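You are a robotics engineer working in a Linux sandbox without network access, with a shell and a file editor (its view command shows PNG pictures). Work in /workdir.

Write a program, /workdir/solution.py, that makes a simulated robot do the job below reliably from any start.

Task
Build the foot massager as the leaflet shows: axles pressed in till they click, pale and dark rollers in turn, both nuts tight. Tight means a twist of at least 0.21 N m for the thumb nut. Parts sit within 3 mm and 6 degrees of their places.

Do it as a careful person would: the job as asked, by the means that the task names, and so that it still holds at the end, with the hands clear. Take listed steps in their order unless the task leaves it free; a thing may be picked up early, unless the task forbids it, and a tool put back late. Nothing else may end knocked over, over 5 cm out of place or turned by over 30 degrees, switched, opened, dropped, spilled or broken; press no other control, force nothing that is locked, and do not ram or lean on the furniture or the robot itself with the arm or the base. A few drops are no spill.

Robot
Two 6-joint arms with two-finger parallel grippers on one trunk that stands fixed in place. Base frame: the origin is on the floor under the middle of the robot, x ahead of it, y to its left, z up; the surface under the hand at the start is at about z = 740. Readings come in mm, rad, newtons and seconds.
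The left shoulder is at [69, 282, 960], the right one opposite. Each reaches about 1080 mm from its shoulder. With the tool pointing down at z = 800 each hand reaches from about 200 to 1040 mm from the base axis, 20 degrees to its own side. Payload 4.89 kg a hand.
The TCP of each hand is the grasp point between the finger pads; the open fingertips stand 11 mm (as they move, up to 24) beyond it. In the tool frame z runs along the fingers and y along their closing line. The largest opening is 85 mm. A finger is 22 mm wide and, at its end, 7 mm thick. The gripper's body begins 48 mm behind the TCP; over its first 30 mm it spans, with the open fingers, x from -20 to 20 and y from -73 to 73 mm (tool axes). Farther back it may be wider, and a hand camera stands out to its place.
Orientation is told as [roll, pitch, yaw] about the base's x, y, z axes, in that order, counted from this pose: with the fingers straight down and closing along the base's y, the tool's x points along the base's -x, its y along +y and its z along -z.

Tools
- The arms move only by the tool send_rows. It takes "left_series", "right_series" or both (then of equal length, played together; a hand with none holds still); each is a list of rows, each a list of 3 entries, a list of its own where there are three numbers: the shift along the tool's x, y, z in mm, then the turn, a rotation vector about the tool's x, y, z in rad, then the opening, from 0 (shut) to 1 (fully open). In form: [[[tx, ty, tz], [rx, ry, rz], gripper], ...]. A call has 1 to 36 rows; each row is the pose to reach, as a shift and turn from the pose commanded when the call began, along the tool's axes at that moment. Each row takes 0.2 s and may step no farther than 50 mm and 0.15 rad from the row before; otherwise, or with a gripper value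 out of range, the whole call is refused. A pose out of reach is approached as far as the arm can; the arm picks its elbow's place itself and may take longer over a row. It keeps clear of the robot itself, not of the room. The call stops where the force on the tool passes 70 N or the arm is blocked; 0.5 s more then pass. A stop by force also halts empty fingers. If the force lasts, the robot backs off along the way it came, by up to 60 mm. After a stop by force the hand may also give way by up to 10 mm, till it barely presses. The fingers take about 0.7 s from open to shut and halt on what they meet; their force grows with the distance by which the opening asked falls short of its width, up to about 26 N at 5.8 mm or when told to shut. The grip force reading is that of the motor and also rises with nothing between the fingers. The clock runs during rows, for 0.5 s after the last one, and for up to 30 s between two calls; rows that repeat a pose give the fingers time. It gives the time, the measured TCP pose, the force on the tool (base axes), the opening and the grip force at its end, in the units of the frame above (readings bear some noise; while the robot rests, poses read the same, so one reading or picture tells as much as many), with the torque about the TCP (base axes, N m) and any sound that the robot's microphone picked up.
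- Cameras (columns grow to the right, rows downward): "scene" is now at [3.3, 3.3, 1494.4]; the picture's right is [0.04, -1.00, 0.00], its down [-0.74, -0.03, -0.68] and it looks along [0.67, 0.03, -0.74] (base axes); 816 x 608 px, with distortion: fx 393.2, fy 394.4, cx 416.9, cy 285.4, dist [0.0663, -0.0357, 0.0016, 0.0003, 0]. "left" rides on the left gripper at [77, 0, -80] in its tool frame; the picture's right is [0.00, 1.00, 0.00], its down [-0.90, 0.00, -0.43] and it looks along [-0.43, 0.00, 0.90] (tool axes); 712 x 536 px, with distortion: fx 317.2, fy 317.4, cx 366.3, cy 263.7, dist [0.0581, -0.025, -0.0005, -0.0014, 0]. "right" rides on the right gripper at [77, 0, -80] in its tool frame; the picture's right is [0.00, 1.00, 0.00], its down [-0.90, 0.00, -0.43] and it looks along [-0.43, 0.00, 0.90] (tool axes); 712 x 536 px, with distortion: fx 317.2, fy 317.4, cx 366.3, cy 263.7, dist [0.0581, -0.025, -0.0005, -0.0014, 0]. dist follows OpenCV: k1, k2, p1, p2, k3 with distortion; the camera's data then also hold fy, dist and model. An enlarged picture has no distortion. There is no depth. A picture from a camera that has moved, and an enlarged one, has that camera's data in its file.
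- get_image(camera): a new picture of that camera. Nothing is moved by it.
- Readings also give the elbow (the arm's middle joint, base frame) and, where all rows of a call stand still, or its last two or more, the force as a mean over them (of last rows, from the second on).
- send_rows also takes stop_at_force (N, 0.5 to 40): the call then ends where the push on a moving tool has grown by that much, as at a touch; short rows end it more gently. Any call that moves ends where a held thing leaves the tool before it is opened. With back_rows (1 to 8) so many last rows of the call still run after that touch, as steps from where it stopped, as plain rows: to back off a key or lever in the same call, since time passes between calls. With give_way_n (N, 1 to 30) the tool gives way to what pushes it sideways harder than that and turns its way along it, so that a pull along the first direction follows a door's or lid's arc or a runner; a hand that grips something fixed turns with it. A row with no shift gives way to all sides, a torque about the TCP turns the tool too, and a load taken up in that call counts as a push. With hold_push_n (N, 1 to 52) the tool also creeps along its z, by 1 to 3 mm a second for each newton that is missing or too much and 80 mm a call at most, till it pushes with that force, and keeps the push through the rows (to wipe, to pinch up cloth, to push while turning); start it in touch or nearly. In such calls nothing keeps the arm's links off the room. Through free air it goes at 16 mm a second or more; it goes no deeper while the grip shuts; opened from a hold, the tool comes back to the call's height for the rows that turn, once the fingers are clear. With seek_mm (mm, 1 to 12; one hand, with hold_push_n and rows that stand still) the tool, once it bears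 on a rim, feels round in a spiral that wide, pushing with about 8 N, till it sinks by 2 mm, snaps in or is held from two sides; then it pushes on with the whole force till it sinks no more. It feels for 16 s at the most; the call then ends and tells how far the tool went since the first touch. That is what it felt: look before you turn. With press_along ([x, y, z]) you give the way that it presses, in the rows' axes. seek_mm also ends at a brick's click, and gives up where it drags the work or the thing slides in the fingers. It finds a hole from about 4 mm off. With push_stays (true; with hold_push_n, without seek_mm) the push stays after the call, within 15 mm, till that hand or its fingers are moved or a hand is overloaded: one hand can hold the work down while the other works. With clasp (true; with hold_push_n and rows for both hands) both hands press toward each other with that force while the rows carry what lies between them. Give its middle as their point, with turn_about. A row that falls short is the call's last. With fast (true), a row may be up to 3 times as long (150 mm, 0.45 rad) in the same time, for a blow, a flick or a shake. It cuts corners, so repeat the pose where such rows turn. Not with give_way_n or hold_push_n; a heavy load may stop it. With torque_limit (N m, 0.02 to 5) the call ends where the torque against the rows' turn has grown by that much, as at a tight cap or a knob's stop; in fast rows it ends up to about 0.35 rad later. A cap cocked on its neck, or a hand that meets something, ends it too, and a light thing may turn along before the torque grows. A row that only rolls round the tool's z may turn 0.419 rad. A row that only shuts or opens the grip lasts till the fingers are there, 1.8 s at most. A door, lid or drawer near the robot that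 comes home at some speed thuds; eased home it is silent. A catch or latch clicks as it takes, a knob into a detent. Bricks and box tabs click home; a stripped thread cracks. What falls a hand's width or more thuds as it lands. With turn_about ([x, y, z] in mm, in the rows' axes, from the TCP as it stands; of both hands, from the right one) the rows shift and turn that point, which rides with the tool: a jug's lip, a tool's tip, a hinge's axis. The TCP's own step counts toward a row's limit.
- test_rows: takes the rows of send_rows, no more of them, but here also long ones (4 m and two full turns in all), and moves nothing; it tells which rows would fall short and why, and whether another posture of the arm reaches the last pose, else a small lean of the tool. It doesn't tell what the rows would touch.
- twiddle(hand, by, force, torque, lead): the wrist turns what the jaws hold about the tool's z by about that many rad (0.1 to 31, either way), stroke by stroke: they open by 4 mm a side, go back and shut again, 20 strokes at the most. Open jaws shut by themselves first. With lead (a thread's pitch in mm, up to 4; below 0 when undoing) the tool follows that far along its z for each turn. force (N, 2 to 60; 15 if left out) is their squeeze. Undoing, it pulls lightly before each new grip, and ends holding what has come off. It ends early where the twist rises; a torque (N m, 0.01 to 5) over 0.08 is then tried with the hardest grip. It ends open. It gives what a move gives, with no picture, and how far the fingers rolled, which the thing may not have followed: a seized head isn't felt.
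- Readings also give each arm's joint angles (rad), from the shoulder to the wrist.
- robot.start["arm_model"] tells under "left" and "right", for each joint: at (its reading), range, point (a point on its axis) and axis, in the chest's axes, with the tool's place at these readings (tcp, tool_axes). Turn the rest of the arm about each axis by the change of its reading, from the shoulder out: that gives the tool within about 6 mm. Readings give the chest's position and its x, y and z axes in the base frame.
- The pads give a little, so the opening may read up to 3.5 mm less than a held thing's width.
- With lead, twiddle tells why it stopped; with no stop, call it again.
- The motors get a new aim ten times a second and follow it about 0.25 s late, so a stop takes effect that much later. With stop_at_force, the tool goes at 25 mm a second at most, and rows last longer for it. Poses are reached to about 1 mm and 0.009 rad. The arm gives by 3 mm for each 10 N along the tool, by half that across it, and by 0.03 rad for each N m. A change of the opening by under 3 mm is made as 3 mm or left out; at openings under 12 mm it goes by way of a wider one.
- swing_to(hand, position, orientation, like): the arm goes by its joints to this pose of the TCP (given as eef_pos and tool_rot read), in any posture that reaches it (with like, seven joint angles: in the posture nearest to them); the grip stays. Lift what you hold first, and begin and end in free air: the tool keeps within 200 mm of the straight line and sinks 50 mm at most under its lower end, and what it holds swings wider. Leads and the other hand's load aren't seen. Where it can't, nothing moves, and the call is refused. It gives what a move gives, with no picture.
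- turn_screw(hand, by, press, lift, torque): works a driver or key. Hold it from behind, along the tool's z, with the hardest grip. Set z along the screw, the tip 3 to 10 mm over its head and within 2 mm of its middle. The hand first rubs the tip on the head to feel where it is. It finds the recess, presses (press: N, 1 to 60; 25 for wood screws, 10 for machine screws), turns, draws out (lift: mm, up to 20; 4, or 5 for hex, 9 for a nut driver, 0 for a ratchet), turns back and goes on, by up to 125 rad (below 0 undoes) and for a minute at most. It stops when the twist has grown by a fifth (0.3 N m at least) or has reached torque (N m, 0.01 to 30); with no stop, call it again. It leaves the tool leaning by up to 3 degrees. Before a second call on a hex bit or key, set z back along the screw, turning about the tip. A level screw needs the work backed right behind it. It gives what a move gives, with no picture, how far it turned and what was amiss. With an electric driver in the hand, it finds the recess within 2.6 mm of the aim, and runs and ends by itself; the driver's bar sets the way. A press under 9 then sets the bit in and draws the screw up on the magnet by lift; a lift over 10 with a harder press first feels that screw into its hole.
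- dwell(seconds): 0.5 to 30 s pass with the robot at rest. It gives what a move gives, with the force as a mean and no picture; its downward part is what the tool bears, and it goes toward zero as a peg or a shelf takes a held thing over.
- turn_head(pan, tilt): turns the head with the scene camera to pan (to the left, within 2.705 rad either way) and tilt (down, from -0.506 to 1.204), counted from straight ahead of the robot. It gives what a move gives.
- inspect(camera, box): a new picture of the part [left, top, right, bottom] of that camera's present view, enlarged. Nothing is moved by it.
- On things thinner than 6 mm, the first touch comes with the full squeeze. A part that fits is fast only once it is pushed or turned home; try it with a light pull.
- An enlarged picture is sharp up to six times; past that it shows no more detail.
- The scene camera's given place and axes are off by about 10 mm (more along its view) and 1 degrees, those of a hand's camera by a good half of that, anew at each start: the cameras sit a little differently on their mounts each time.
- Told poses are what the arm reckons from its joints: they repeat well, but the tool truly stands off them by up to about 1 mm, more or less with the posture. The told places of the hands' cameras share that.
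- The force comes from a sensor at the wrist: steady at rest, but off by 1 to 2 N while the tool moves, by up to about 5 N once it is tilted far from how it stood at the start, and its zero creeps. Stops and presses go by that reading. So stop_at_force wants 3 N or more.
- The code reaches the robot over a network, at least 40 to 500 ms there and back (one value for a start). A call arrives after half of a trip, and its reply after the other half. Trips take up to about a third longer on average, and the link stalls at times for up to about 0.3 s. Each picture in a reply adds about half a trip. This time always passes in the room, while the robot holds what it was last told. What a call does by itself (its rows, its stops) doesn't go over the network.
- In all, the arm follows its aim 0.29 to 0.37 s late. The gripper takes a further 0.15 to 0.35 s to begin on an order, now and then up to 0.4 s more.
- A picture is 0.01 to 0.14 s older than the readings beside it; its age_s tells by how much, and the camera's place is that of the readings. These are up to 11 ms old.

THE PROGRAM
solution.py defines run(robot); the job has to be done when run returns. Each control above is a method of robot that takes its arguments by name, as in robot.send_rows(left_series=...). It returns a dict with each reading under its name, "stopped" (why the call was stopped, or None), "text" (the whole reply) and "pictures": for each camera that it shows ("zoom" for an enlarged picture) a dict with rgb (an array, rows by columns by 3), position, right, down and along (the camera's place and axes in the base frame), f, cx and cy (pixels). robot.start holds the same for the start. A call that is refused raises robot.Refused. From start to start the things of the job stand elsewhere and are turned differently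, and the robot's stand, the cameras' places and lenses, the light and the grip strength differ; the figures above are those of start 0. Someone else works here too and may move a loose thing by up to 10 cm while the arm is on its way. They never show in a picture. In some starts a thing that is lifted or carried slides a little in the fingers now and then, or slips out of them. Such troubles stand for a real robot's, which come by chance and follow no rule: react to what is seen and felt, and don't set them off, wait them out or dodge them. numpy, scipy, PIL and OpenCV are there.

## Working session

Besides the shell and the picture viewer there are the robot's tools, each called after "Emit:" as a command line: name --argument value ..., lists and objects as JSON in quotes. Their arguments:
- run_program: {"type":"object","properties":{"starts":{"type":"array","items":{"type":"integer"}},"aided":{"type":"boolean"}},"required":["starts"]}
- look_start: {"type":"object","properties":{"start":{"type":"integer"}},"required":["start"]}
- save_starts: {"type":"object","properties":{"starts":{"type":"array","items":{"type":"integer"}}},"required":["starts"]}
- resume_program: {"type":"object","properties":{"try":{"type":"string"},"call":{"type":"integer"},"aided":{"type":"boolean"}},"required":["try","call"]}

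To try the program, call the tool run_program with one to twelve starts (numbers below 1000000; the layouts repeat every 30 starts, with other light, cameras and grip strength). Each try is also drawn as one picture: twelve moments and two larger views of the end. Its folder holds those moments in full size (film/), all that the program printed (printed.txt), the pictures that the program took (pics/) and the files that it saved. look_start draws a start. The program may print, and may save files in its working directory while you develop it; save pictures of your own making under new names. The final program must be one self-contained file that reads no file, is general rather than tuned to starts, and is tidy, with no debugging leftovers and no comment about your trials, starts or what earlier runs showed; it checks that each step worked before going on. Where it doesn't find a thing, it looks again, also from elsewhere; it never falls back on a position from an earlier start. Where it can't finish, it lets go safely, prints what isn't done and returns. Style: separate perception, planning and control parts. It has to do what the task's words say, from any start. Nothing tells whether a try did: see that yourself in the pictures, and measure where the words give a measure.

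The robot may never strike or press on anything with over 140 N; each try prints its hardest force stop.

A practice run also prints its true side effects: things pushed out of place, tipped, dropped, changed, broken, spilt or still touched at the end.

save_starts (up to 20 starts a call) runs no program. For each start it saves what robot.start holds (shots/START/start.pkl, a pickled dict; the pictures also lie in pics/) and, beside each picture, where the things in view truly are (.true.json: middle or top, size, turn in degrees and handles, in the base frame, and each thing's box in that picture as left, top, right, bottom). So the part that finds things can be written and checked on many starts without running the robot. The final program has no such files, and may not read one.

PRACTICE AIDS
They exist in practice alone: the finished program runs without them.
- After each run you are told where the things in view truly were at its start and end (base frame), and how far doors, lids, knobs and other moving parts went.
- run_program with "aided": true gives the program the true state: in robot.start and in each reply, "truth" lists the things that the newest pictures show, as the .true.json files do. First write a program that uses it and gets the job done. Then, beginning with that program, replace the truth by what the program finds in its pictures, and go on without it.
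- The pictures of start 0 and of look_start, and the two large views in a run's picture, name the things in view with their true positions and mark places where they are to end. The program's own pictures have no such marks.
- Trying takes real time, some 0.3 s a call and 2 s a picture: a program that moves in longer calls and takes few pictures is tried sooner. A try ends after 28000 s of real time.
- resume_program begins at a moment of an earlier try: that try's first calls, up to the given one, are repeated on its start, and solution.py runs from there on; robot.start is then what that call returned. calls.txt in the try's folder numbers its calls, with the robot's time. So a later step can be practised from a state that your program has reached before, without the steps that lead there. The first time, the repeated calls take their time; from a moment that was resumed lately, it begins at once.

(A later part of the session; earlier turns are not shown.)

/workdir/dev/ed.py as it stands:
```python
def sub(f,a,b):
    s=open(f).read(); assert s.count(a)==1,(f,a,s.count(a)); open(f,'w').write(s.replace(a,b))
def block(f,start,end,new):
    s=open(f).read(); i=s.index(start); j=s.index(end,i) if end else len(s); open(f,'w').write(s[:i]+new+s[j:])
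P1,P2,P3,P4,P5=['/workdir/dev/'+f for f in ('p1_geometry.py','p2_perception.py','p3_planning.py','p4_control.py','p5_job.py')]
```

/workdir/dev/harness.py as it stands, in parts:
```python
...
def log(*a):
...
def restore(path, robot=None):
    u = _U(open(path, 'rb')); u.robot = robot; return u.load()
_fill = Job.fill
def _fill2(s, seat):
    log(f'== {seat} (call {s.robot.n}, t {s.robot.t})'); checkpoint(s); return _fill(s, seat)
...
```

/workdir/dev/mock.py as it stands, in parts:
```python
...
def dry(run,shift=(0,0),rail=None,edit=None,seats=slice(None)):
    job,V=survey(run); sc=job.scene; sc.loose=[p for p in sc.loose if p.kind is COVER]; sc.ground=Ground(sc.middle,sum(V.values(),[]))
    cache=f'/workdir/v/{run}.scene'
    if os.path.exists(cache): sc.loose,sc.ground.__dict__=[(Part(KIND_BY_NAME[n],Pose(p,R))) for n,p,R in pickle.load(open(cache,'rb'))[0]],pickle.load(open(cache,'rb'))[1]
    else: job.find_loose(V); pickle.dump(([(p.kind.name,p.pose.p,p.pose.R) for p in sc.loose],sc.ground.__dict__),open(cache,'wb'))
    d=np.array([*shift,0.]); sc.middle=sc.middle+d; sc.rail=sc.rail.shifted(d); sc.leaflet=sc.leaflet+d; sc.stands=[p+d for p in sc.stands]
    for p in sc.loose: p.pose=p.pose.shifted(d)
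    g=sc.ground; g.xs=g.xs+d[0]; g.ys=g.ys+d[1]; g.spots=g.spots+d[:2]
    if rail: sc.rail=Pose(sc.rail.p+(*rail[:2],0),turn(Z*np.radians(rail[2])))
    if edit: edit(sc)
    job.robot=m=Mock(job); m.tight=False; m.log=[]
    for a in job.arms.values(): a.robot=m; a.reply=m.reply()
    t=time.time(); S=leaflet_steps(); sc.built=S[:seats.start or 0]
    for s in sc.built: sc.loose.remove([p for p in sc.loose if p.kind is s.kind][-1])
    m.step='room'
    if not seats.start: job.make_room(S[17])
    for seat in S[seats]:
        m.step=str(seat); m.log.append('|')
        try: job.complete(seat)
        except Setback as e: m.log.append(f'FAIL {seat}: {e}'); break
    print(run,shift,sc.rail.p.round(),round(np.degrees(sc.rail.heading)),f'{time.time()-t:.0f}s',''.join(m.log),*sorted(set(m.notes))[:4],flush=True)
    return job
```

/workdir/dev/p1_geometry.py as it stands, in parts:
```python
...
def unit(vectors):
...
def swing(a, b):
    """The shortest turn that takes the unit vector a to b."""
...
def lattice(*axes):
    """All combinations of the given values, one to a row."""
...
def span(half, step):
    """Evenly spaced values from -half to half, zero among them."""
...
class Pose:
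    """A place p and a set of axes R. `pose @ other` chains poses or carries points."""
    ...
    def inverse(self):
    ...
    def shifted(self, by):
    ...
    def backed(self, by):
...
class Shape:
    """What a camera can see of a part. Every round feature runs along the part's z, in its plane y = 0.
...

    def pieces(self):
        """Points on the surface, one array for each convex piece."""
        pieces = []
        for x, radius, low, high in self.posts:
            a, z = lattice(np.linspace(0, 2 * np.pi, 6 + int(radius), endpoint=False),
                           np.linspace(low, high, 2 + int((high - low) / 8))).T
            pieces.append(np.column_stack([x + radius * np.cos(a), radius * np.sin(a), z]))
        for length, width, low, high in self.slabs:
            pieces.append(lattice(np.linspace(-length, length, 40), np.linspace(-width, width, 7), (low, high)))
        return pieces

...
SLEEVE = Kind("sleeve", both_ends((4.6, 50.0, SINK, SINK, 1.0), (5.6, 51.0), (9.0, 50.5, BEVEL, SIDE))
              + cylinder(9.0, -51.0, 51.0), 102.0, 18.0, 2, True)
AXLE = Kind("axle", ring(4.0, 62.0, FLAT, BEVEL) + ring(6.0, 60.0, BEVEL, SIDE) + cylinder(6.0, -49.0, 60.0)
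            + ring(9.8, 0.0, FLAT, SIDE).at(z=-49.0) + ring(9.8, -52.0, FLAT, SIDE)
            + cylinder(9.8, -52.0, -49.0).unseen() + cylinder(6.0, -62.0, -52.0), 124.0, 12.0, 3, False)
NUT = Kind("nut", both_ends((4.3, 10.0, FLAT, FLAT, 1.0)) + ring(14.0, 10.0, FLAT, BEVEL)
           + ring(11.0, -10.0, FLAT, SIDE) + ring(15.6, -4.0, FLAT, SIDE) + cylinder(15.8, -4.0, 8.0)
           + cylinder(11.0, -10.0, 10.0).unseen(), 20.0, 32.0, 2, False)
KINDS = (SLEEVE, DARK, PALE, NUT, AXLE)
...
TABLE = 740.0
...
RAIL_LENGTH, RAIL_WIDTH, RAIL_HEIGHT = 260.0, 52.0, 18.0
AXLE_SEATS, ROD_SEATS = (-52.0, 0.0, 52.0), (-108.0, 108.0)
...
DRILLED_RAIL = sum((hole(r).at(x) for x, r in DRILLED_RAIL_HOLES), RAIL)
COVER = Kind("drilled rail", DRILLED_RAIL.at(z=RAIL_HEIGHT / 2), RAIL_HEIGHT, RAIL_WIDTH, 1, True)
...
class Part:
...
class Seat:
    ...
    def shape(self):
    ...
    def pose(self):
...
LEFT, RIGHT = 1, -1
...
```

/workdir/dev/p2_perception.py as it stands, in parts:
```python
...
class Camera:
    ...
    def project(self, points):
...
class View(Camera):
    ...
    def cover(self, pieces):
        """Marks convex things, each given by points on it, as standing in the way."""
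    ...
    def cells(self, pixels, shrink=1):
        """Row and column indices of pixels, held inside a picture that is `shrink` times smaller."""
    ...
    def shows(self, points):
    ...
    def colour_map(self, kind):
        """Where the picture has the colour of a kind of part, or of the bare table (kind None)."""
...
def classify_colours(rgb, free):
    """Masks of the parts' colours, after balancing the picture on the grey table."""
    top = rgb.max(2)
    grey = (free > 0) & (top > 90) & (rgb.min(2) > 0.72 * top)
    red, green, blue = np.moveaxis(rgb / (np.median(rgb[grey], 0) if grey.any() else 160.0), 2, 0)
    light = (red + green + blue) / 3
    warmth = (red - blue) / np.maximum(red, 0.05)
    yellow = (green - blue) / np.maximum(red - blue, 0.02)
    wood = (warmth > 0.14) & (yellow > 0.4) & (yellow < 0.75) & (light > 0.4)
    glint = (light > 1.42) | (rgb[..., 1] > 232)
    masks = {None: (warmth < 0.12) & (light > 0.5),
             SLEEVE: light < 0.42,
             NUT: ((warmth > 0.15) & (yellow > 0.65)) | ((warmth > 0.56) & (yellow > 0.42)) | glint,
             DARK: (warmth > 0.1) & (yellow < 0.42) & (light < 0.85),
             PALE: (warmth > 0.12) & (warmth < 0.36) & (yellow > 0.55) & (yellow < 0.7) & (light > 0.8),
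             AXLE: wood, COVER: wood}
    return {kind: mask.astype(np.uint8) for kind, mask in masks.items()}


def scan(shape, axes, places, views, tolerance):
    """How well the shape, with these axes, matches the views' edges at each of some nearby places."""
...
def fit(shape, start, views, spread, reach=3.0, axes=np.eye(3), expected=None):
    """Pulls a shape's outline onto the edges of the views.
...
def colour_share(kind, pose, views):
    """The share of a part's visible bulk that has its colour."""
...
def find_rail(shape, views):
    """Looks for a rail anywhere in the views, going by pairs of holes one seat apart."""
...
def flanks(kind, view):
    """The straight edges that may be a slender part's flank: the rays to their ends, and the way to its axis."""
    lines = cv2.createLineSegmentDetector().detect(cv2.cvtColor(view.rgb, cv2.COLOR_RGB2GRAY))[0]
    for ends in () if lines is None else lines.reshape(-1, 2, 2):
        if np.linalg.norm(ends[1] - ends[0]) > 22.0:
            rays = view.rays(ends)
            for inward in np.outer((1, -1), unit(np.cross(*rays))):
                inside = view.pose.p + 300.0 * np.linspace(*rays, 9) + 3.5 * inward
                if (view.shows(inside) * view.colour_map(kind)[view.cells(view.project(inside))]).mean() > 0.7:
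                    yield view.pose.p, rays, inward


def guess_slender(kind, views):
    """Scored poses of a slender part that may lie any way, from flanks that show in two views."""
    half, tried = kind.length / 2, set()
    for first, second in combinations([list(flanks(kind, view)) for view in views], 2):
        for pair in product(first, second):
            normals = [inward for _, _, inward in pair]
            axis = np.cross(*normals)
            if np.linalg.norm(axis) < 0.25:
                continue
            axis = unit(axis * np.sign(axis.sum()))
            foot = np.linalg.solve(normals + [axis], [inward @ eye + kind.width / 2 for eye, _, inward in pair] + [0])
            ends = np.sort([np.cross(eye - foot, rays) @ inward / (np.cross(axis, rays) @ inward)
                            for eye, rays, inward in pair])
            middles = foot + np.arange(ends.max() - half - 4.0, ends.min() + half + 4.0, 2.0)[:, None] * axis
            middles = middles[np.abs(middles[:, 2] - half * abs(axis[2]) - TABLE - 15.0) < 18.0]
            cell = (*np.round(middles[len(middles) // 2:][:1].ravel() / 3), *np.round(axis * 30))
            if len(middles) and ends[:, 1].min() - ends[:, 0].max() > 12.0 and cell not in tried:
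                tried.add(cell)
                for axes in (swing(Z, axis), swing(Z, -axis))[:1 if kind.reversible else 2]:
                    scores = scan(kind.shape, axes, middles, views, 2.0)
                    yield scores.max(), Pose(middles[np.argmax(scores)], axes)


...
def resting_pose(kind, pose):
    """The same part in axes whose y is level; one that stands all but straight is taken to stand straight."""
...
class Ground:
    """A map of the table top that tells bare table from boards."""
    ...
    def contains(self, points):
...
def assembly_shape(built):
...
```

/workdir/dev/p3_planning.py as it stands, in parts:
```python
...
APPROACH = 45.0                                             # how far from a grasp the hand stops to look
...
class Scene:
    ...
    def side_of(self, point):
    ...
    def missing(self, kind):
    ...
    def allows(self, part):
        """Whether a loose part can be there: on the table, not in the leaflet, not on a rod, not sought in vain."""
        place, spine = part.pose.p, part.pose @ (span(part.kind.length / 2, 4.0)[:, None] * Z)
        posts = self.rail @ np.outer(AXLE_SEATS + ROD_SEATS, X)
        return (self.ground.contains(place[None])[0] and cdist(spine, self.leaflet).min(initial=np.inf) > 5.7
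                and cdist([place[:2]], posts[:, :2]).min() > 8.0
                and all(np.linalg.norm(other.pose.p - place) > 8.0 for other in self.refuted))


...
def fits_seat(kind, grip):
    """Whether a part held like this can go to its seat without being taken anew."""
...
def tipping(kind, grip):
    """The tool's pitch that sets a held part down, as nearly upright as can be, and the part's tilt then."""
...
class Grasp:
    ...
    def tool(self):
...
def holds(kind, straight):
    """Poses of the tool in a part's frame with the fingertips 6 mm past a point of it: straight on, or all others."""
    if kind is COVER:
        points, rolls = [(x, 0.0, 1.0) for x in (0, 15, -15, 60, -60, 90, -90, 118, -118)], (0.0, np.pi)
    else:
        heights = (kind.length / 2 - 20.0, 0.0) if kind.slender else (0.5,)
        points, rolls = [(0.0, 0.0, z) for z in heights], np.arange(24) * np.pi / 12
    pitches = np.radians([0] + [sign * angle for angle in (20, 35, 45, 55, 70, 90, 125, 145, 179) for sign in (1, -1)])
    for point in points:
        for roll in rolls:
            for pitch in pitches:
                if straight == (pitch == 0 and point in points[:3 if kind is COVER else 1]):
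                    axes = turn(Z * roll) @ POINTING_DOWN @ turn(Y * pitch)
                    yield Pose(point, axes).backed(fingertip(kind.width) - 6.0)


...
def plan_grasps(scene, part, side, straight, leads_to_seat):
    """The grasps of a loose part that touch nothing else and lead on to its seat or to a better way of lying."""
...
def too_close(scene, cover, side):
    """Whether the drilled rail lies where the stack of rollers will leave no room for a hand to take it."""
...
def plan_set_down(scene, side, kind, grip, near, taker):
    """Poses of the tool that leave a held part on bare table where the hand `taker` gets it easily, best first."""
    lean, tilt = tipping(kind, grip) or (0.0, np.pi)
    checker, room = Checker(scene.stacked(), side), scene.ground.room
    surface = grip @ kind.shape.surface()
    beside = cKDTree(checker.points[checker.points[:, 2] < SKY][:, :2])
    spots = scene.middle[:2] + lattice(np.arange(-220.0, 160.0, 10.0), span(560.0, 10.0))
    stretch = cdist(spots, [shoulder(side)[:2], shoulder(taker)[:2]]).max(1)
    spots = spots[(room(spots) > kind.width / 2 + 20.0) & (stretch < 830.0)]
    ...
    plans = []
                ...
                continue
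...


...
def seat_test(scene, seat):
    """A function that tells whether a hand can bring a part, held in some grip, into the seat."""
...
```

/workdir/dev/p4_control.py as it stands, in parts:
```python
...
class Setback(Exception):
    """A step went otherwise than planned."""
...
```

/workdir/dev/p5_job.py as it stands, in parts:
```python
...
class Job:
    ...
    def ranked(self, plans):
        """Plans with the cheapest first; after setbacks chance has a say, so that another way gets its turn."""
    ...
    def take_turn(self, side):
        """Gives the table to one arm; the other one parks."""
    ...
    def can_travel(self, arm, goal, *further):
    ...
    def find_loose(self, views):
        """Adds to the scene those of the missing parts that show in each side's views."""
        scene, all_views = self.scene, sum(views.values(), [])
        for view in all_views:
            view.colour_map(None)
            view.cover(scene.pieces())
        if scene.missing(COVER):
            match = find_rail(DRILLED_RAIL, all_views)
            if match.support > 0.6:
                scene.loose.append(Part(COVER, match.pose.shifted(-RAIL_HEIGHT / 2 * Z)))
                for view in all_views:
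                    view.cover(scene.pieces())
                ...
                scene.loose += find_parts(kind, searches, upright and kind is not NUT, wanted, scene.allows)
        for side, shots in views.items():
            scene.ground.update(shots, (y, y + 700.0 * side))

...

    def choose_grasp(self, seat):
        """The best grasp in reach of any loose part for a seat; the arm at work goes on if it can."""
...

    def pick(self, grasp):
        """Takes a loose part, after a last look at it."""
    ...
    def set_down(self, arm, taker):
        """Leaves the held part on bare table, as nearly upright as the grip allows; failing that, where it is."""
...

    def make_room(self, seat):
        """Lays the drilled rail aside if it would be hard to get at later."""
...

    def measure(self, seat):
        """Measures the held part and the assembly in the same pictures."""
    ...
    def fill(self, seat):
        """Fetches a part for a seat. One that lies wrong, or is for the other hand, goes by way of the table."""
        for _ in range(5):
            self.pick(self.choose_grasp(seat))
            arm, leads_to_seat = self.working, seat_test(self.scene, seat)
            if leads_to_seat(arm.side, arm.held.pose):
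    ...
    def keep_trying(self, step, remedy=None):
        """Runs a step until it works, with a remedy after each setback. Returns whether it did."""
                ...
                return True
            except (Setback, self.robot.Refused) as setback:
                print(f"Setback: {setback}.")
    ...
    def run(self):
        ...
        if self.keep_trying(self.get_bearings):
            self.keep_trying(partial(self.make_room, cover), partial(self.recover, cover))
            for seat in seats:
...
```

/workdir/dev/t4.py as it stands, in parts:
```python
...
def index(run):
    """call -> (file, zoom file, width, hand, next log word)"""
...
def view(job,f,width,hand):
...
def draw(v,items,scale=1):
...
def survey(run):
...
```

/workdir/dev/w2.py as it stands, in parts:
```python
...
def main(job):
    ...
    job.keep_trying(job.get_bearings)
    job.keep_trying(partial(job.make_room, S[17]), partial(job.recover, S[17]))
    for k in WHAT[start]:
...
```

View /workdir/v/a.png

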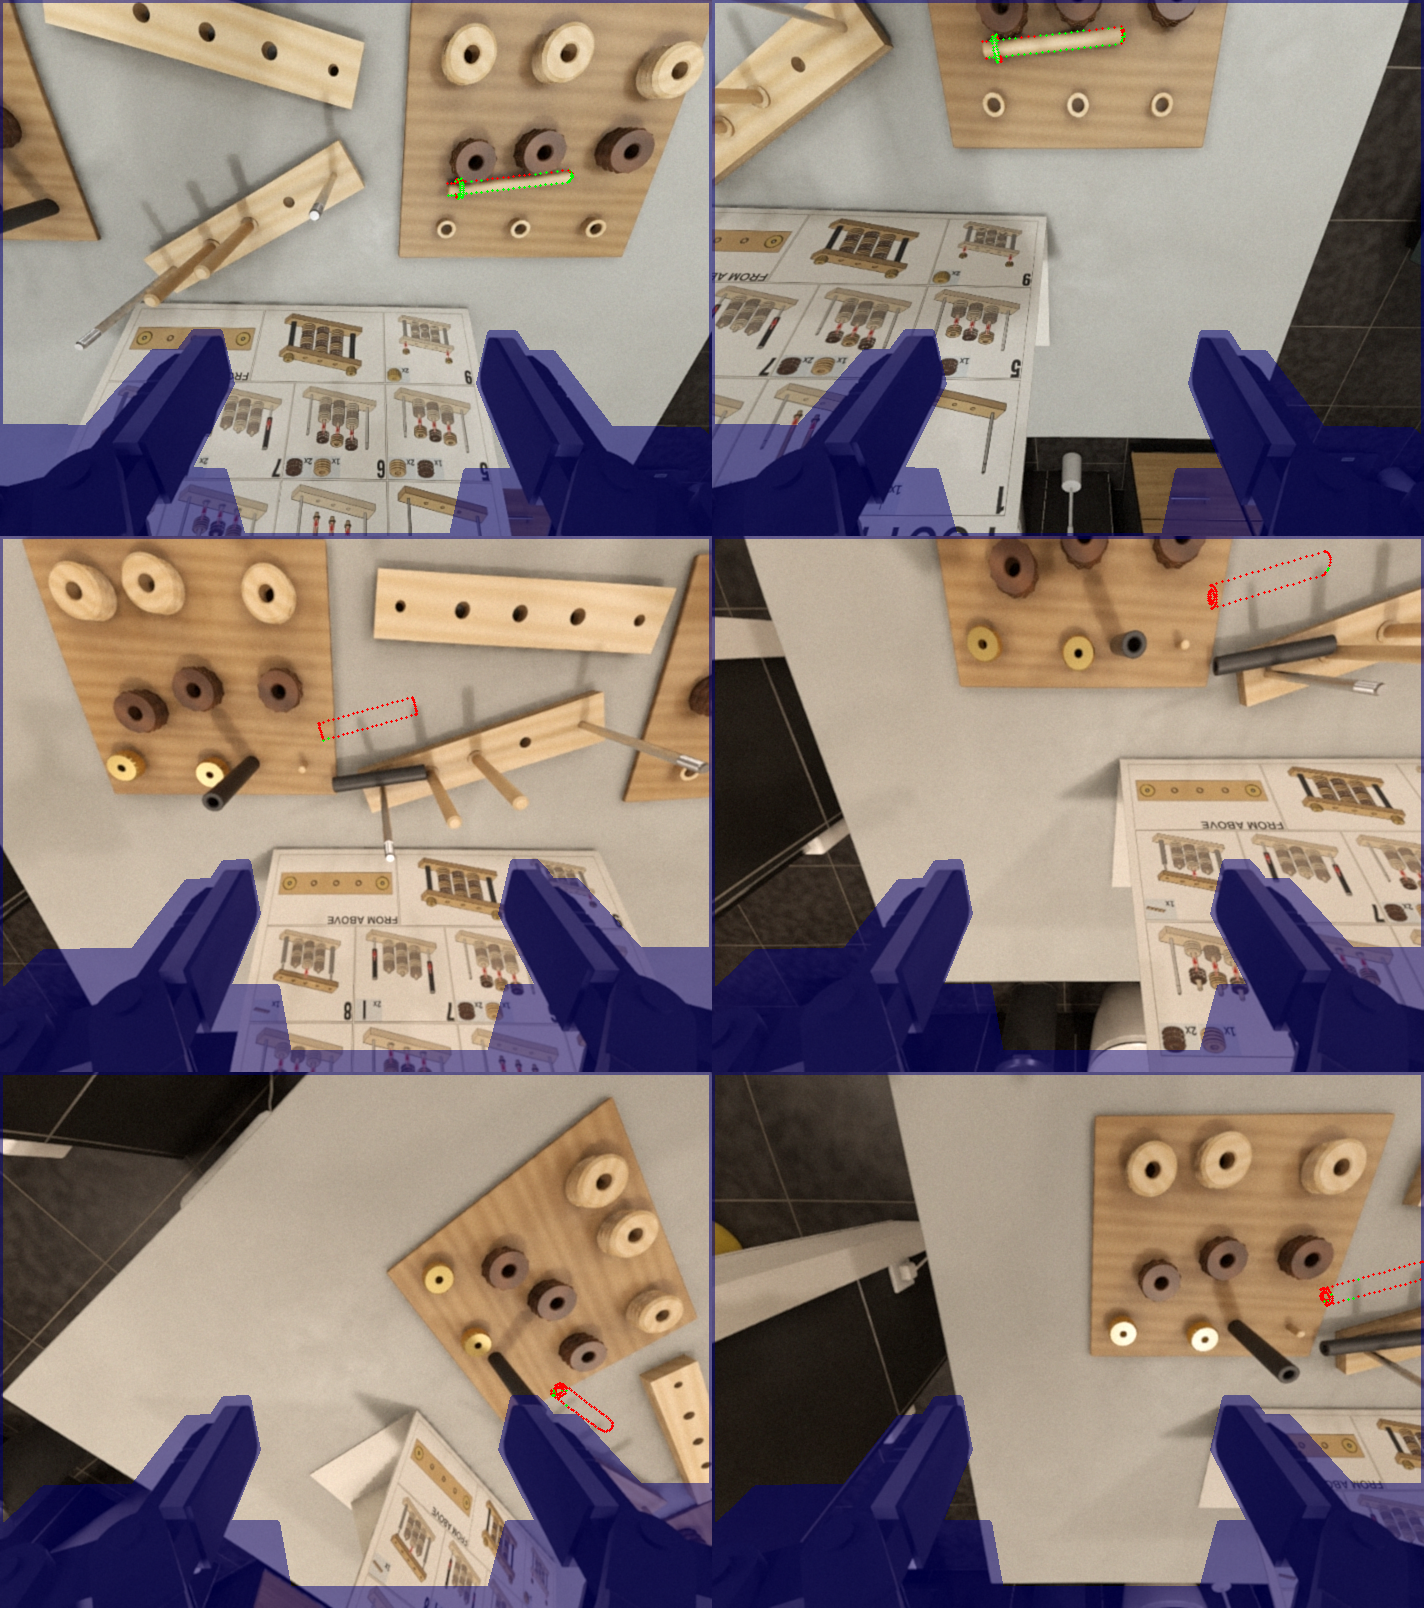

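```bash
cd /workdir; mkdir -p dev/bak2; cp dev/p[1-5]*.py dev/bak2/; cat > dev/x.py <<'E'
exec(open('/workdir/dev/ed.py').read())
sub(P3,'''    def pieces(self):
        things = [(self.rail, assembly_shape(self.built))] + [(part.pose, part.kind.shape) for part in self.loose]
        return [pose @ piece for pose, shape in things for piece in shape.pieces()]
''','''    def pieces(self, rails):
        """The known things as convex pieces, with or without the rails' bodies, on which a part may have come to lie."""
        things = [(self.rail, assembly_shape(self.built))] + [(part.pose, part.kind.shape) for part in self.loose]
        return [pose @ piece for pose, shape in things
                for piece in (shape if rails else Shape(posts=shape.posts)).pieces()]

    def neighbours(self, parts):
        """The other loose parts that lie within a hand's room of these, the nearest first."""
        surface = np.vstack([part.surface() for part in parts])
        gaps = {other: cdist(other.surface(), surface).min() for other in self.loose if other not in parts}
        return sorted((other for other in gaps if gaps[other] < 50.0), key=gaps.get)
''')
sub(P3,'''        """Whether a loose part can be there: on the table, not in the leaflet, not on a rod, not sought in vain."""
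        place, spine = part.pose.p, part.pose @ (span(part.kind.length / 2, 4.0)[:, None] * Z)
        posts = self.rail @ np.outer(AXLE_SEATS + ROD_SEATS, X)
        return (self.ground.contains(place[None])[0] and cdist(spine, self.leaflet).min(initial=np.inf) > 5.7
                and cdist([place[:2]], posts[:, :2]).min() > 8.0
''','''        """Whether a loose part can be there: on the table, not within anything else, and not sought there in vain."""
        place, spine = part.pose.p, part.pose @ (span(part.kind.length / 2 - 4.0, 4.0)[:, None] * Z)
        posts = self.rail @ np.outer(AXLE_SEATS + ROD_SEATS, X)
        rails = [self.rail] + [other.pose for other in self.loose if other.kind is COVER]
        low = spine[spine[:, 2] < TABLE + RAIL_HEIGHT + 2.0]
        in_rail = any((np.abs(rail.inverse() @ low)[:, :2] < (RAIL_LENGTH / 2, RAIL_WIDTH / 2)).all(1).any()
                      for rail in rails)
        return (self.ground.contains(place[None])[0] and cdist(spine, self.leaflet).min(initial=np.inf) > 5.7
                and not in_rail and cdist([place[:2]], posts[:, :2]).min() > 8.0
''')
sub(P3,'''heights = (kind.length / 2 - 20.0, 0.0) if kind.slender else (0.5,)''','''heights = (kind.length / 2 - 20.0, 20.0, 0.0, -30.0) if kind.slender else (0.5,)''')
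block(P5,'''        for view in all_views:
            view.colour_map(None)''','''        spots = scene.middle[:2]''','''        for view in all_views:
            view.colour_map(None)
            view.cover(scene.pieces(rails=False))
        if scene.missing(COVER):
            match = find_rail(DRILLED_RAIL, all_views)
            if match.support > 0.6:
                scene.loose.append(Part(COVER, match.pose.shifted(-RAIL_HEIGHT / 2 * Z)))
''')
sub(P5,'''        for side, shots in views.items():
            scene.ground.update''','''        for view in all_views:
            view.cover(scene.pieces(rails=True))
        for side, shots in views.items():
            scene.ground.update''')
block(P5,'    def choose_grasp(self, seat):','    def pick(self, grasp):','''    def choose_grasp(self, parts, leads_to_seat):
        """The best grasp in reach of any of these parts, or None; the arm at work goes on if it can."""
        grasps = []
        for straight in (True, False):
            for part, side in product(parts, self.arms):
                for grasp in plan_grasps(self.scene, part, side, straight, leads_to_seat):
                    grasp.cost += 5.0 * (side != self.working.side) + 6.0 * (side != self.scene.side_of(part.pose.p))
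                    grasps.append(grasp)
            for grasp in self.ranked(grasp for grasp in grasps if grasp.direct or not straight)[:25]:
                if self.can_travel(self.take_turn(grasp.side), grasp.tool.backed(APPROACH), grasp.tool):
                    return grasp
        return None

''')
block(P5,'    def make_room(self, seat):','    def measure(self, seat):','''    def lay_aside(self, part):
        """Moves a loose part to a free place on the table. Returns whether it could be taken."""
        grasp = self.choose_grasp([part], lambda side, grip: not part.kind.slender and fits_seat(part.kind, grip))
        if grasp:
            self.pick(grasp)
            self.set_down(self.working, self.working.side)
        return grasp is not None

    def make_room(self):
        """Lays the drilled rail aside if it would be hard to get at later."""
        for part in list(self.scene.loose):
            if part.kind is COVER and too_close(self.scene, part, self.working.side):
                self.lay_aside(part)

    def fetch(self, seat):
        """Picks up a loose part for a seat; parts that hem it in are first laid aside."""
        parts = [part for part in self.scene.loose if part.kind is seat.kind]
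        if not parts:
            raise Setback(f"no {seat.kind.name} is to be seen")
        for _ in range(4):
            grasp = self.choose_grasp(parts, seat_test(self.scene, seat))
            if grasp:
                return self.pick(grasp)
            if not any(self.lay_aside(other) for other in self.scene.neighbours(parts)):
                break
        raise Setback(f"no {seat.kind.name} can be taken")

''')
sub(P5,'''        """Fetches a part for a seat. One that lies wrong, or is for the other hand, goes by way of the table."""
        for _ in range(5):
            self.pick(self.choose_grasp(seat))
''','''        """Puts a part into a seat. One that lies wrong, or is for the other hand, goes by way of the table."""
        for _ in range(5):
            self.fetch(seat)
''')
sub(P5,'self.keep_trying(partial(self.make_room, cover), partial(self.recover, cover))','self.keep_trying(self.make_room, partial(self.recover, cover))')
sub(P5,'''            except (Setback, self.robot.Refused) as setback:''','''            except (Setback, self.robot.Refused, ValueError, cv2.error) as setback:     # or an unusable picture''')
sub('/workdir/dev/mock.py','job.make_room(S[17])','job.make_room()')
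sub('/workdir/dev/w2.py','partial(job.make_room, S[17])','job.make_room')
sub('/workdir/dev/harness.py','_fill = Job.fill\n','''_kt = Job.keep_trying
def _kt2(s, step, remedy=None):
    def wrap_(f):
        def g():
            try: f()
            except (ValueError, cv2.error): log('!! ERROR', traceback.format_exc()); raise
        return f and g
    return _kt(s, wrap_(step), wrap_(remedy))
Job.keep_trying = _kt2
_fill = Job.fill
''')
E
python3 dev/x.py; awk 'length>120' dev/p[1-5]*.py
cat > dev/x.py <<'E'
exec(open('/workdir/dev/t4.py').read())
import multiprocessing as mp
def stock(a):
    run,c0,side,n=a
    I=index(run); job=restore(run,c0); sc=job.scene
    cs=[c for c in sorted(I) if c>c0 and I[c][3]==('left' if side==LEFT else 'right')][:n]
    V=[view(job,I[c][0],I[c][2],I[c][3]) for c in cs]
    sc.loose=[p for p in sc.loose if p.kind is not COVER and sc.side_of(p.pose.p)!=side]; old=list(sc.loose)
    t=time.time(); job.find_loose({side:V})
    return f'{a} {time.time()-t:.0f}s '+' '.join(f"{p.kind.name[:4]}{p.pose.p.round().astype(int).tolist()}{np.degrees(p.pose.tilt):.0f}" for p in sc.loose if p not in old)+' missing '+str({k.name:sc.missing(k) for k in KINDS+(COVER,) if sc.missing(k)})
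with mp.Pool(4) as P:
    for r in P.map(stock,[('017_start5',114,RIGHT,4),('017_start5',114,LEFT,4),('017_start2',74,LEFT,4),('017_start2',102,LEFT,4),('017_start9',127,LEFT,4),('017_start9',127,RIGHT,4),('017_start1',90,RIGHT,4),('017_start5',189,RIGHT,4)]): print(r)
E
python3 dev/x.py
```

```text
        """The known things as convex pieces, with or without the rails' bodies, on which a part may have come to lie."""
('017_start5', 114, -1, 4) 32s dril[566, 38, 749]0 slee[710, -230, 800]0 dark[652, -326, 760]0 dark[630, -185, 760]0 dark[630, -265, 760]0 pale[552, -185, 760]0 pale[546, -283, 760]0 pale[552, -345, 760]0 nut[710, -360, 758]0 nut[717, -270, 758]0 slee[721, -87, 767]87 missing {}
('017_start5', 114, 1, 4) 17s dril[565, 39, 747]0 dark[636, 247, 759]0 dark[645, 327, 759]0 dark[626, 432, 759]0 pale[557, 396, 759]0 pale[554, 260, 759]0 pale[552, 321, 759]0 axle[704, 412, 809]0 missing {'sleeve': 1}
('017_start2', 74, 1, 4) 22s dril[604, -65, 749]0 dark[703, 172, 759]0 dark[695, 315, 759]0 dark[695, 235, 759]0 pale[618, 154, 759]0 pale[617, 234, 759]0 pale[629, 331, 759]0 axle[774, 316, 810]0 axle[727, 214, 755]92 missing {}
('017_start2', 102, 1, 4) 23s dril[604, -68, 748]0 dark[704, 172, 759]0 dark[695, 235, 759]0 dark[695, 315, 759]0 pale[618, 154, 759]0 pale[629, 331, 759]0 pale[617, 234, 759]0 axle[727, 214, 755]92 missing {}
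('017_start9', 127, 1, 4) 45s dril[545, 20, 748]0 dark[626, 324, 759]0 dark[613, 403, 759]0 dark[631, 237, 759]0 pale[536, 390, 759]0 pale[549, 311, 759]0 missing {'pale roller': 1}
('017_start9', 127, -1, 4) 24s dril[545, 21, 749]0 slee[710, -169, 799]0 slee[711, -229, 799]0 dark[766, -333, 757]14 dark[630, -185, 760]0 dark[628, -319, 760]0 pale[550, -159, 759]0 pale[541, -328, 760]0 pale[594, -114, 752]0 pale[553, -265, 760]0 nut[691, -301, 758]0 nut[689, -363, 758]0 missing {}
('017_start1', 90, -1, 4) 24s dril[527, 126, 749]0 dark[623, -88, 760]0 dark[620, -168, 760]0 dark[618, -248, 760]0 pale[533, -267, 761]0 pale[562, -60, 760]0 pale[542, -166, 760]0 nut[772, -220, 750]0 nut[697, -266, 758]0 missing {}
('017_start5', 189, -1, 4) 23s dril[566, 38, 749]0 dark[630, -185, 760]0 dark[630, -265, 760]0 dark[652, -326, 760]0 pale[552, -185, 760]0 pale[552, -345, 760]0 pale[546, -283, 760]0 nut[717, -270, 758]0 nut[711, -360, 757]0 missing {'sleeve': 1}
```

```bash
cd /workdir; python3 - <<'E'
exec(open('/workdir/dev/ed.py').read())
sub(P3,'''"""The known things as convex pieces, with or without the rails' bodies, on which a part may have come to lie."""''','''"""The known things as convex pieces, with or without the rails, on which a part may have come to lie."""''')
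E
cat > dev/x.py <<'E'
exec(open('/workdir/dev/t4.py').read())
run,c0,side='017_start5',189,RIGHT
I=index(run); job=restore(run,c0); sc=job.scene
cs=[c for c in sorted(I) if c>c0 and I[c][3]=='right'][:4]
V=[view(job,I[c][0],I[c][2],I[c][3]) for c in cs]
true=[p for p in restore(run,230).scene.loose if p.kind is SLEEVE][0]
for v in V: v.colour_map(None); v.cover(sc.pieces(False))
print([len(list(flanks(SLEEVE,v))) for v in V])
G=sorted(guess_slender(SLEEVE,V),key=lambda g:-g[0]); print([(round(s,2),p.p.round(),sc.allows(Part(SLEEVE,p))) for s,p in G[:5]])
m=fit(SLEEVE.shape,true.pose,V,(5,5,5,.05,.05,.05)); print(m.support,m.seen,m.pose.p,colour_share(SLEEVE,m.pose,V))
ims=[draw(v,[(SLEEVE.shape,m.pose)]) for v in V]
cv2.imwrite('/workdir/v/a.png',np.vstack([np.hstack(ims[:2]),np.hstack(ims[2:])]))
E
python3 dev/x.py
```

```text
[8, 42, 44, 32]
[(np.float64(0.43), array([659., -98., 745.]), True), (np.float64(0.43), array([658., -99., 747.]), True), (np.float64(0.41), array([ 658., -101.,  749.]), True), (np.float64(0.34), array([ 655., -103.,  755.]), True), (np.float64(0.26), array([ 651., -103.,  749.]), True)]
0.7534797787666321 1.0 [ 660.67 -100.89  753.69] 0.6140979689366786
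```

View /workdir/v/a.png

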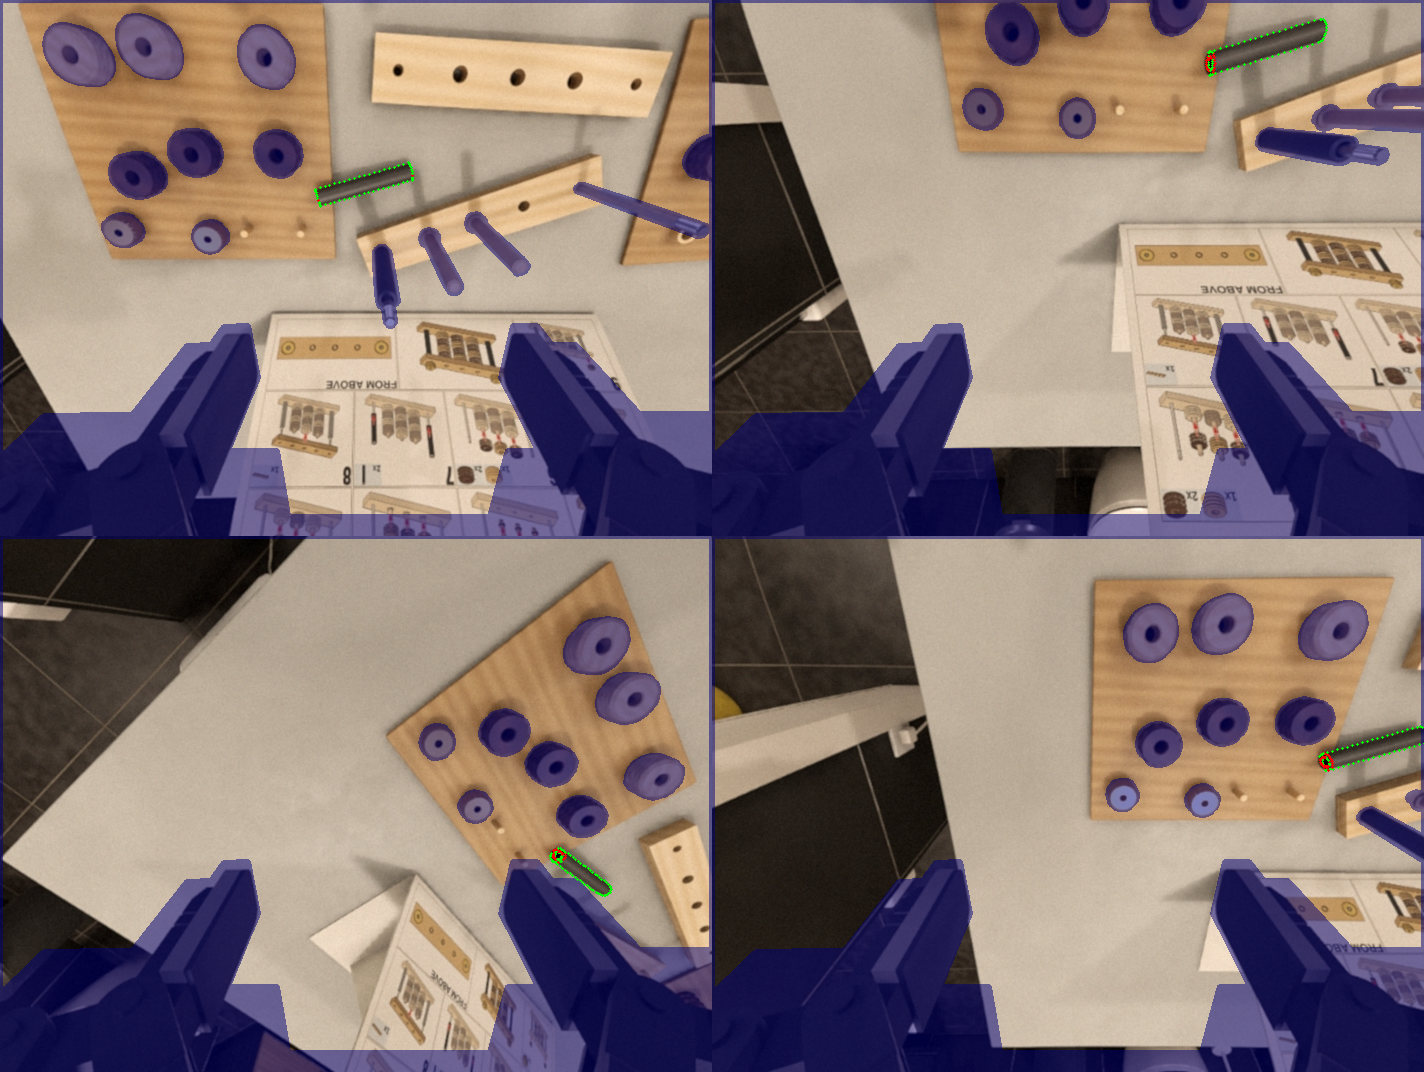

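```bash
cd /workdir; cat > dev/x.py <<'E'
exec(open('/workdir/dev/t4.py').read())
run,c0,side='017_start5',189,RIGHT
I=index(run); job=restore(run,c0); sc=job.scene
cs=[c for c in sorted(I) if c>c0 and I[c][3]=='right'][:4]
V=[view(job,I[c][0],I[c][2],I[c][3]) for c in cs]
true=[p for p in restore(run,230).scene.loose if p.kind is SLEEVE][0]
for v in V: v.colour_map(None); v.cover(sc.pieces(False))
G=sorted(guess_slender(SLEEVE,V),key=lambda g:-g[0]); print(len(G), true.pose.p,true.pose.axis)
for s,p in G[:8]:
    m=fit(SLEEVE.shape,p,V,(5,5,5,.05,.05,.05)); m2=fit(SLEEVE.shape,m.pose,V,(5,5,5,.05,.05,.05))
    print(round(s,2),p.p,p.axis,'->',round(m.support,2),m.pose.p,m.pose.axis,round(colour_share(SLEEVE,m.pose,V),2),sc.allows(Part(SLEEVE,m.pose)),round(m2.support,2))
job=restore(run,c0); sc=job.scene
V=[view(job,I[c][0],I[c][2],I[c][3]) for c in cs]
sc.loose=[p for p in sc.loose if p.kind is not COVER and sc.side_of(p.pose.p)!=side]
_f=fit
def fit(shape,*a,**k):
    m=_f(shape,*a,**k)
    if shape is SLEEVE.shape and m.support>.4: print('  fit',round(m.support,2),round(m.seen,2),m.pose.p,m.pose.axis)
    return m
job.find_loose({side:V})
print([int(v.shows(true.pose.p[None])[0]) for v in V])
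E
python3 dev/x.py
```

```text
11 [659.3  -99.39 751.94] [ 0.25 -0.96  0.09]
0.43 [659.3  -97.89 745.2 ] [-0.25  0.96 -0.09] -> 0.52 [659.36 -96.5  744.82] [-0.25  0.97 -0.07] 0.64 True 0.49
0.43 [658.13 -98.59 747.47] [-0.25  0.96 -0.09] -> 0.49 [659.23 -96.23 744.48] [-0.25  0.97 -0.08] 0.64 True 0.5
0.41 [ 657.91 -100.58  748.85] [-0.24  0.96 -0.11] -> 0.44 [ 656.68 -102.49  751.74] [-0.24  0.96 -0.11] 0.47 True 0.42
0.34 [ 654.75 -103.41  755.46] [-0.25  0.96 -0.09] -> 0.42 [ 655.4  -102.73  753.69] [-0.27  0.96 -0.07] 0.46 True 0.42
0.26 [ 651.47 -103.34  749.15] [-0.25  0.97 -0.07] -> 0.39 [ 653.36 -102.72  747.59] [-0.2   0.97 -0.1 ] 0.46 True 0.42
0.24 [ 649.42 -105.99  765.45] [-0.24  0.96 -0.11] -> 0.38 [ 651.2  -105.1   763.12] [-0.23  0.97 -0.11] 0.49 True 0.39
0.23 [ 648.9  -105.4   754.67] [-0.24  0.97 -0.09] -> 0.35 [ 647.9  -104.81  754.83] [-0.24  0.97 -0.08] 0.32 True 0.34
0.23 [ 649.   -106.85  766.58] [-0.25  0.96 -0.1 ] -> 0.32 [ 647.81 -106.28  767.36] [-0.28  0.96 -0.06] 0.33 True 0.35
  fit 0.5 1.0 [ 732.81 -568.44  799.22] [-0.    0.02  1.  ]
  fit 0.42 1.0 [ 732.81 -568.55  791.99] [ 0. -0.  1.]
  fit 0.52 1.0 [659.36 -96.5  744.82] [-0.25  0.97 -0.07]
  fit 0.49 1.0 [659.23 -96.23 744.48] [-0.25  0.97 -0.08]
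  fit 0.44 1.0 [ 656.68 -102.49  751.74] [-0.24  0.96 -0.11]
  fit 0.42 1.0 [ 655.4  -102.73  753.69] [-0.27  0.96 -0.07]
  fit 0.4 1.0 [ 732.55 -561.93  795.43] [-0. -0.  1.]
[1, 1, 1, 1]
```

```bash
cd /workdir; python3 - <<'E'
exec(open('/workdir/dev/ed.py').read())
sub(P2,'''                    scores = scan(kind.shape, axes, middles, views, 2.0)
                    yield scores.max(), Pose(middles[np.argmax(scores)], axes)
''','''                    places, scores = middles, scan(kind.shape, axes, middles, views, 2.0)
                    if scores.max() > 0.2:
                        places = middles[np.argmax(scores)] + around @ axes.T
                        scores = scan(kind.shape, axes, places, views, 1.5)
                    yield scores.max(), Pose(places[np.argmax(scores)], axes)
''')
sub(P2,'''    half, tried = kind.length / 2, set()
''','''    half, tried = kind.length / 2, set()
    around = lattice(span(9.0, 1.5), span(9.0, 1.5), span(4.0, 2.0))
''')
sub(P2,'''inside = view.pose.p + 300.0 * np.linspace(*rays, 9) + 3.5 * inward
                if (view.shows(inside) * view.colour_map(kind)[view.cells(view.project(inside))]).mean() > 0.7:''','''inside = view.pose.p + 300.0 * np.linspace(*rays, 9) + 3.0 * inward
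                if (view.shows(inside) * view.colour_map(kind)[view.cells(view.project(inside))]).mean() > 0.6:''')
sub(P2,'''SLEEVE: light < 0.42,''','''SLEEVE: (light < 0.42) | ((light < 0.5) & (warmth < 0.12)),''')
E
cat > dev/y.py <<'E'
exec(open('/workdir/dev/t4.py').read())
import multiprocessing as mp
def stock(a):
    run,c0,side,n=a
    I=index(run); job=restore(run,c0); sc=job.scene
    cs=[c for c in sorted(I) if c>c0 and I[c][3]==('left' if side==LEFT else 'right')][:n]
    V=[view(job,I[c][0],I[c][2],I[c][3]) for c in cs]
    sc.loose=[p for p in sc.loose if p.kind is not COVER and sc.side_of(p.pose.p)!=side]; old=list(sc.loose)
    t=time.time(); job.find_loose({side:V})
    return f'{a} {time.time()-t:.0f}s '+' '.join(f"{p.kind.name[:4]}{p.pose.p.round().astype(int).tolist()}{np.degrees(p.pose.tilt):.0f}" for p in sc.loose if p not in old and p.kind.slender)+' missing '+str({k.name:sc.missing(k) for k in KINDS+(COVER,) if sc.missing(k)})
def first(run):
    job,V=survey(run); sc=job.scene; sc.loose=[p for p in sc.loose if p.kind is COVER]; sc.ground=Ground(sc.middle,sum(V.values(),[])); t=time.time(); job.find_loose(V)
    return f'{run} {time.time()-t:.0f}s '+' '.join(f"{p.kind.name[:4]}{p.pose.p.round().astype(int).tolist()}{np.degrees(p.pose.tilt):.0f}" for p in sc.loose if p.kind in (SLEEVE,NUT))+' missing '+str({k.name:sc.missing(k) for k in KINDS+(COVER,) if sc.missing(k)})
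with mp.Pool(4) as P:
    for r in P.map(stock,[('017_start5',114,RIGHT,4),('017_start5',114,LEFT,4),('017_start2',74,LEFT,4),('017_start2',102,LEFT,4),('017_start5',189,RIGHT,4),('017_start5',189,LEFT,4)]): print(r)
    for r in P.map(first,['015_start0','017_start1','017_start2','016_start3','016_start4','017_start5','015_start9']): print(r)
E
python3 dev/y.py
```

```text
('017_start5', 114, -1, 4) 34s slee[710, -230, 800]0 slee[721, -87, 767]87 missing {}
('017_start5', 114, 1, 4) 18s axle[704, 412, 809]0 missing {'sleeve': 1}
('017_start2', 74, 1, 4) 31s axle[774, 316, 810]0 axle[727, 214, 755]92 missing {}
('017_start2', 102, 1, 4) 31s axle[727, 214, 755]92 missing {}
('017_start5', 189, -1, 4) 23s slee[661, -101, 754]83 missing {}
('017_start5', 189, 1, 4) 8s axle[704, 412, 810]0 missing {'sleeve': 1}
015_start0 39s slee[696, -235, 800]0 slee[690, -175, 800]0 nut[708, -364, 759]0 nut[753, -279, 754]26 missing {}
017_start1 36s slee[704, -76, 799]0 slee[702, -136, 799]0 nut[772, -220, 750]0 nut[697, -266, 758]0 missing {}
017_start2 48s slee[760, -330, 800]0 slee[760, -270, 800]0 nut[760, -460, 758]0 nut[822, -390, 756]89 missing {}
016_start3 36s slee[710, -230, 801]0 slee[710, -170, 801]0 nut[710, -361, 759]0 nut[739, -308, 759]0 missing {}
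016_start4 30s slee[711, -330, 800]0 slee[711, -270, 799]0 nut[691, -383, 758]0 nut[711, -460, 758]0 missing {}
017_start5 30s slee[710, -230, 799]0 slee[710, -170, 799]0 nut[717, -270, 758]0 nut[711, -360, 757]0 missing {}
015_start9 25s slee[711, -229, 799]0 slee[711, -169, 799]0 nut[691, -301, 758]0 nut[689, -362, 758]0 missing {}
```

```bash
cd /workdir; cat > dev/x.py <<'E'
exec(open('/workdir/dev/mock.py').read())
import multiprocessing as mp
def lying(kind,p,axis):
    def edit(sc):
        ps=[q for q in sc.loose if q.kind is kind]; ps[0].pose=resting_pose(kind,Pose(p,swing(Z,unit(np.array(axis,float)))))
    return edit
ax=[p for p in restore('017_start2',114).scene.loose if p.kind is AXLE][0].pose
J=[('017_start2',lying(AXLE,ax.p,ax.axis),slice(2,3)),
   ('017_start5',lying(SLEEVE,(721,-87,767),(-.08,1,.04)),slice(16,17)),
   ('017_start5',lying(AXLE,(640,30,747),(.1,1,-.03)),slice(2,3)),
   ('017_start5',lying(AXLE,(640,30,747),(.1,-1,-.03)),slice(2,3)),
   ('017_start5',lying(AXLE,(700,170,747),(1,0,-.03)),slice(2,3)),
   ('017_start5',lying(AXLE,(700,170,747),(-1,0,-.03)),slice(2,3)),
   ('017_start5',lying(AXLE,(595,300,755),(0,1,-.03)),slice(2,3)),
   ('017_start5',lying(SLEEVE,(670,-230,757),(0,1,0)),slice(16,17)),
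   ]
def go(i):
    r,e,s=J[i]; dry(r,edit=e,seats=s); print('   ^',i)
with mp.Pool(4) as P: P.map(go,range(len(J)),1)
E
python3 dev/x.py
```

```text
017_start5 (0, 0) [700.  21. 756.] 109 14s |R-55
017_start5 (0, 0) [700.  21. 756.] 109 14s |Lv[555, 35]Lv[555, 35]Lv[555, 35]Lv[555, 35]FAIL left axle: no axle can be taken
   ^ 1
017_start5 (0, 0) [700.  21. 756.] 109 13s |L-90v[765, 135]L-55
   ^ 3
017_start5 (0, 0) [700.  21. 756.] 109 16s |L90v[765, 135]L-55
017_start5 (0, 0) [700.  21. 756.] 109 33s |R-125v[640, 30]R-125v[640, 30]R-125v[640, 30]R-125v[640, 30]R-125v[640, 30]FAIL left axle: the axle can't be taken the right way
   ^ 4
017_start5 (0, 0) [700.  21. 756.] 109 7s |L-45
017_start2 (0, 0) [772. -60. 757.] 120 24s |L-45v[711, 444]L90v[841, 434]L-55
   ^ 5
017_start5 (0, 0) [700.  21. 756.] 109 7s |R-55
   ^ 2
   ^ 6
   ^ 0
   ^ 7
```

```bash
cd /workdir; sed -i 's/    print(run,shift,sc.rail.p.round()/    print(globals().get("TAG",""),run,shift,sc.rail.p.round()/' dev/mock.py; cat > dev/x.py <<'E'
exec(open('/workdir/dev/mock.py').read())
def lying(kind,p,axis):
    def edit(sc):
        ps=[q for q in sc.loose if q.kind is kind]; ps[0].pose=resting_pose(kind,Pose(p,swing(Z,unit(np.array(axis,float)))))
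    return edit
_p=plan_set_down
def plan_set_down(scene,side,kind,grip,near,taker):
    r=_p(scene,side,kind,grip,near,taker); print('set_down',side,taker,tipping(kind,grip),grip.p,grip.axis,near.p,near.axis,len(r),[(t@grip).p.round() for t in r[:3]]); return r
dry('017_start5',edit=lying(AXLE,(640,30,747),(.1,1,-.03)),seats=slice(2,3))
E
python3 dev/x.py
```

```text
set_down -1 -1 (np.float64(-0.6108653083742301), np.float64(1.5707963267948966)) [-22.02  -0.    39.59] [-0.82 -0.    0.57] [636.01  -9.94 768.01] [ 0.05  0.55 -0.84] 0 []
set_down -1 -1 (np.float64(-0.6108652381980155), np.float64(1.5707963267948966)) [-22.75   0.    38.48] [-0.82  0.    0.57] [636.01  -9.94 768.01] [ 0.05  0.55 -0.84] 0 []
set_down -1 -1 (np.float64(-0.6108652381980457), np.float64(1.5707963267948966)) [-22.75  -0.    38.48] [-0.82 -0.    0.57] [636.01  -9.94 768.01] [ 0.05  0.55 -0.84] 0 []
set_down -1 -1 (np.float64(-0.6108652382055837), np.float64(1.5707963267948966)) [-22.75  -0.    38.48] [-0.82  0.    0.57] [636.01  -9.94 768.01] [ 0.05  0.55 -0.84] 0 []
set_down -1 -1 (np.float64(-0.6108652401321888), np.float64(1.5707963267948966)) [-22.75  -0.    38.48] [-0.82  0.    0.57] [636.01  -9.94 768.01] [ 0.05  0.55 -0.84] 0 []
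 017_start5 (0, 0) [700.  21. 756.] 109 18s |R-125v[640, 30]R-125v[640, 30]R-125v[640, 30]R-125v[640, 30]R-125v[640, 30]FAIL left axle: the axle can't be taken the right way
```

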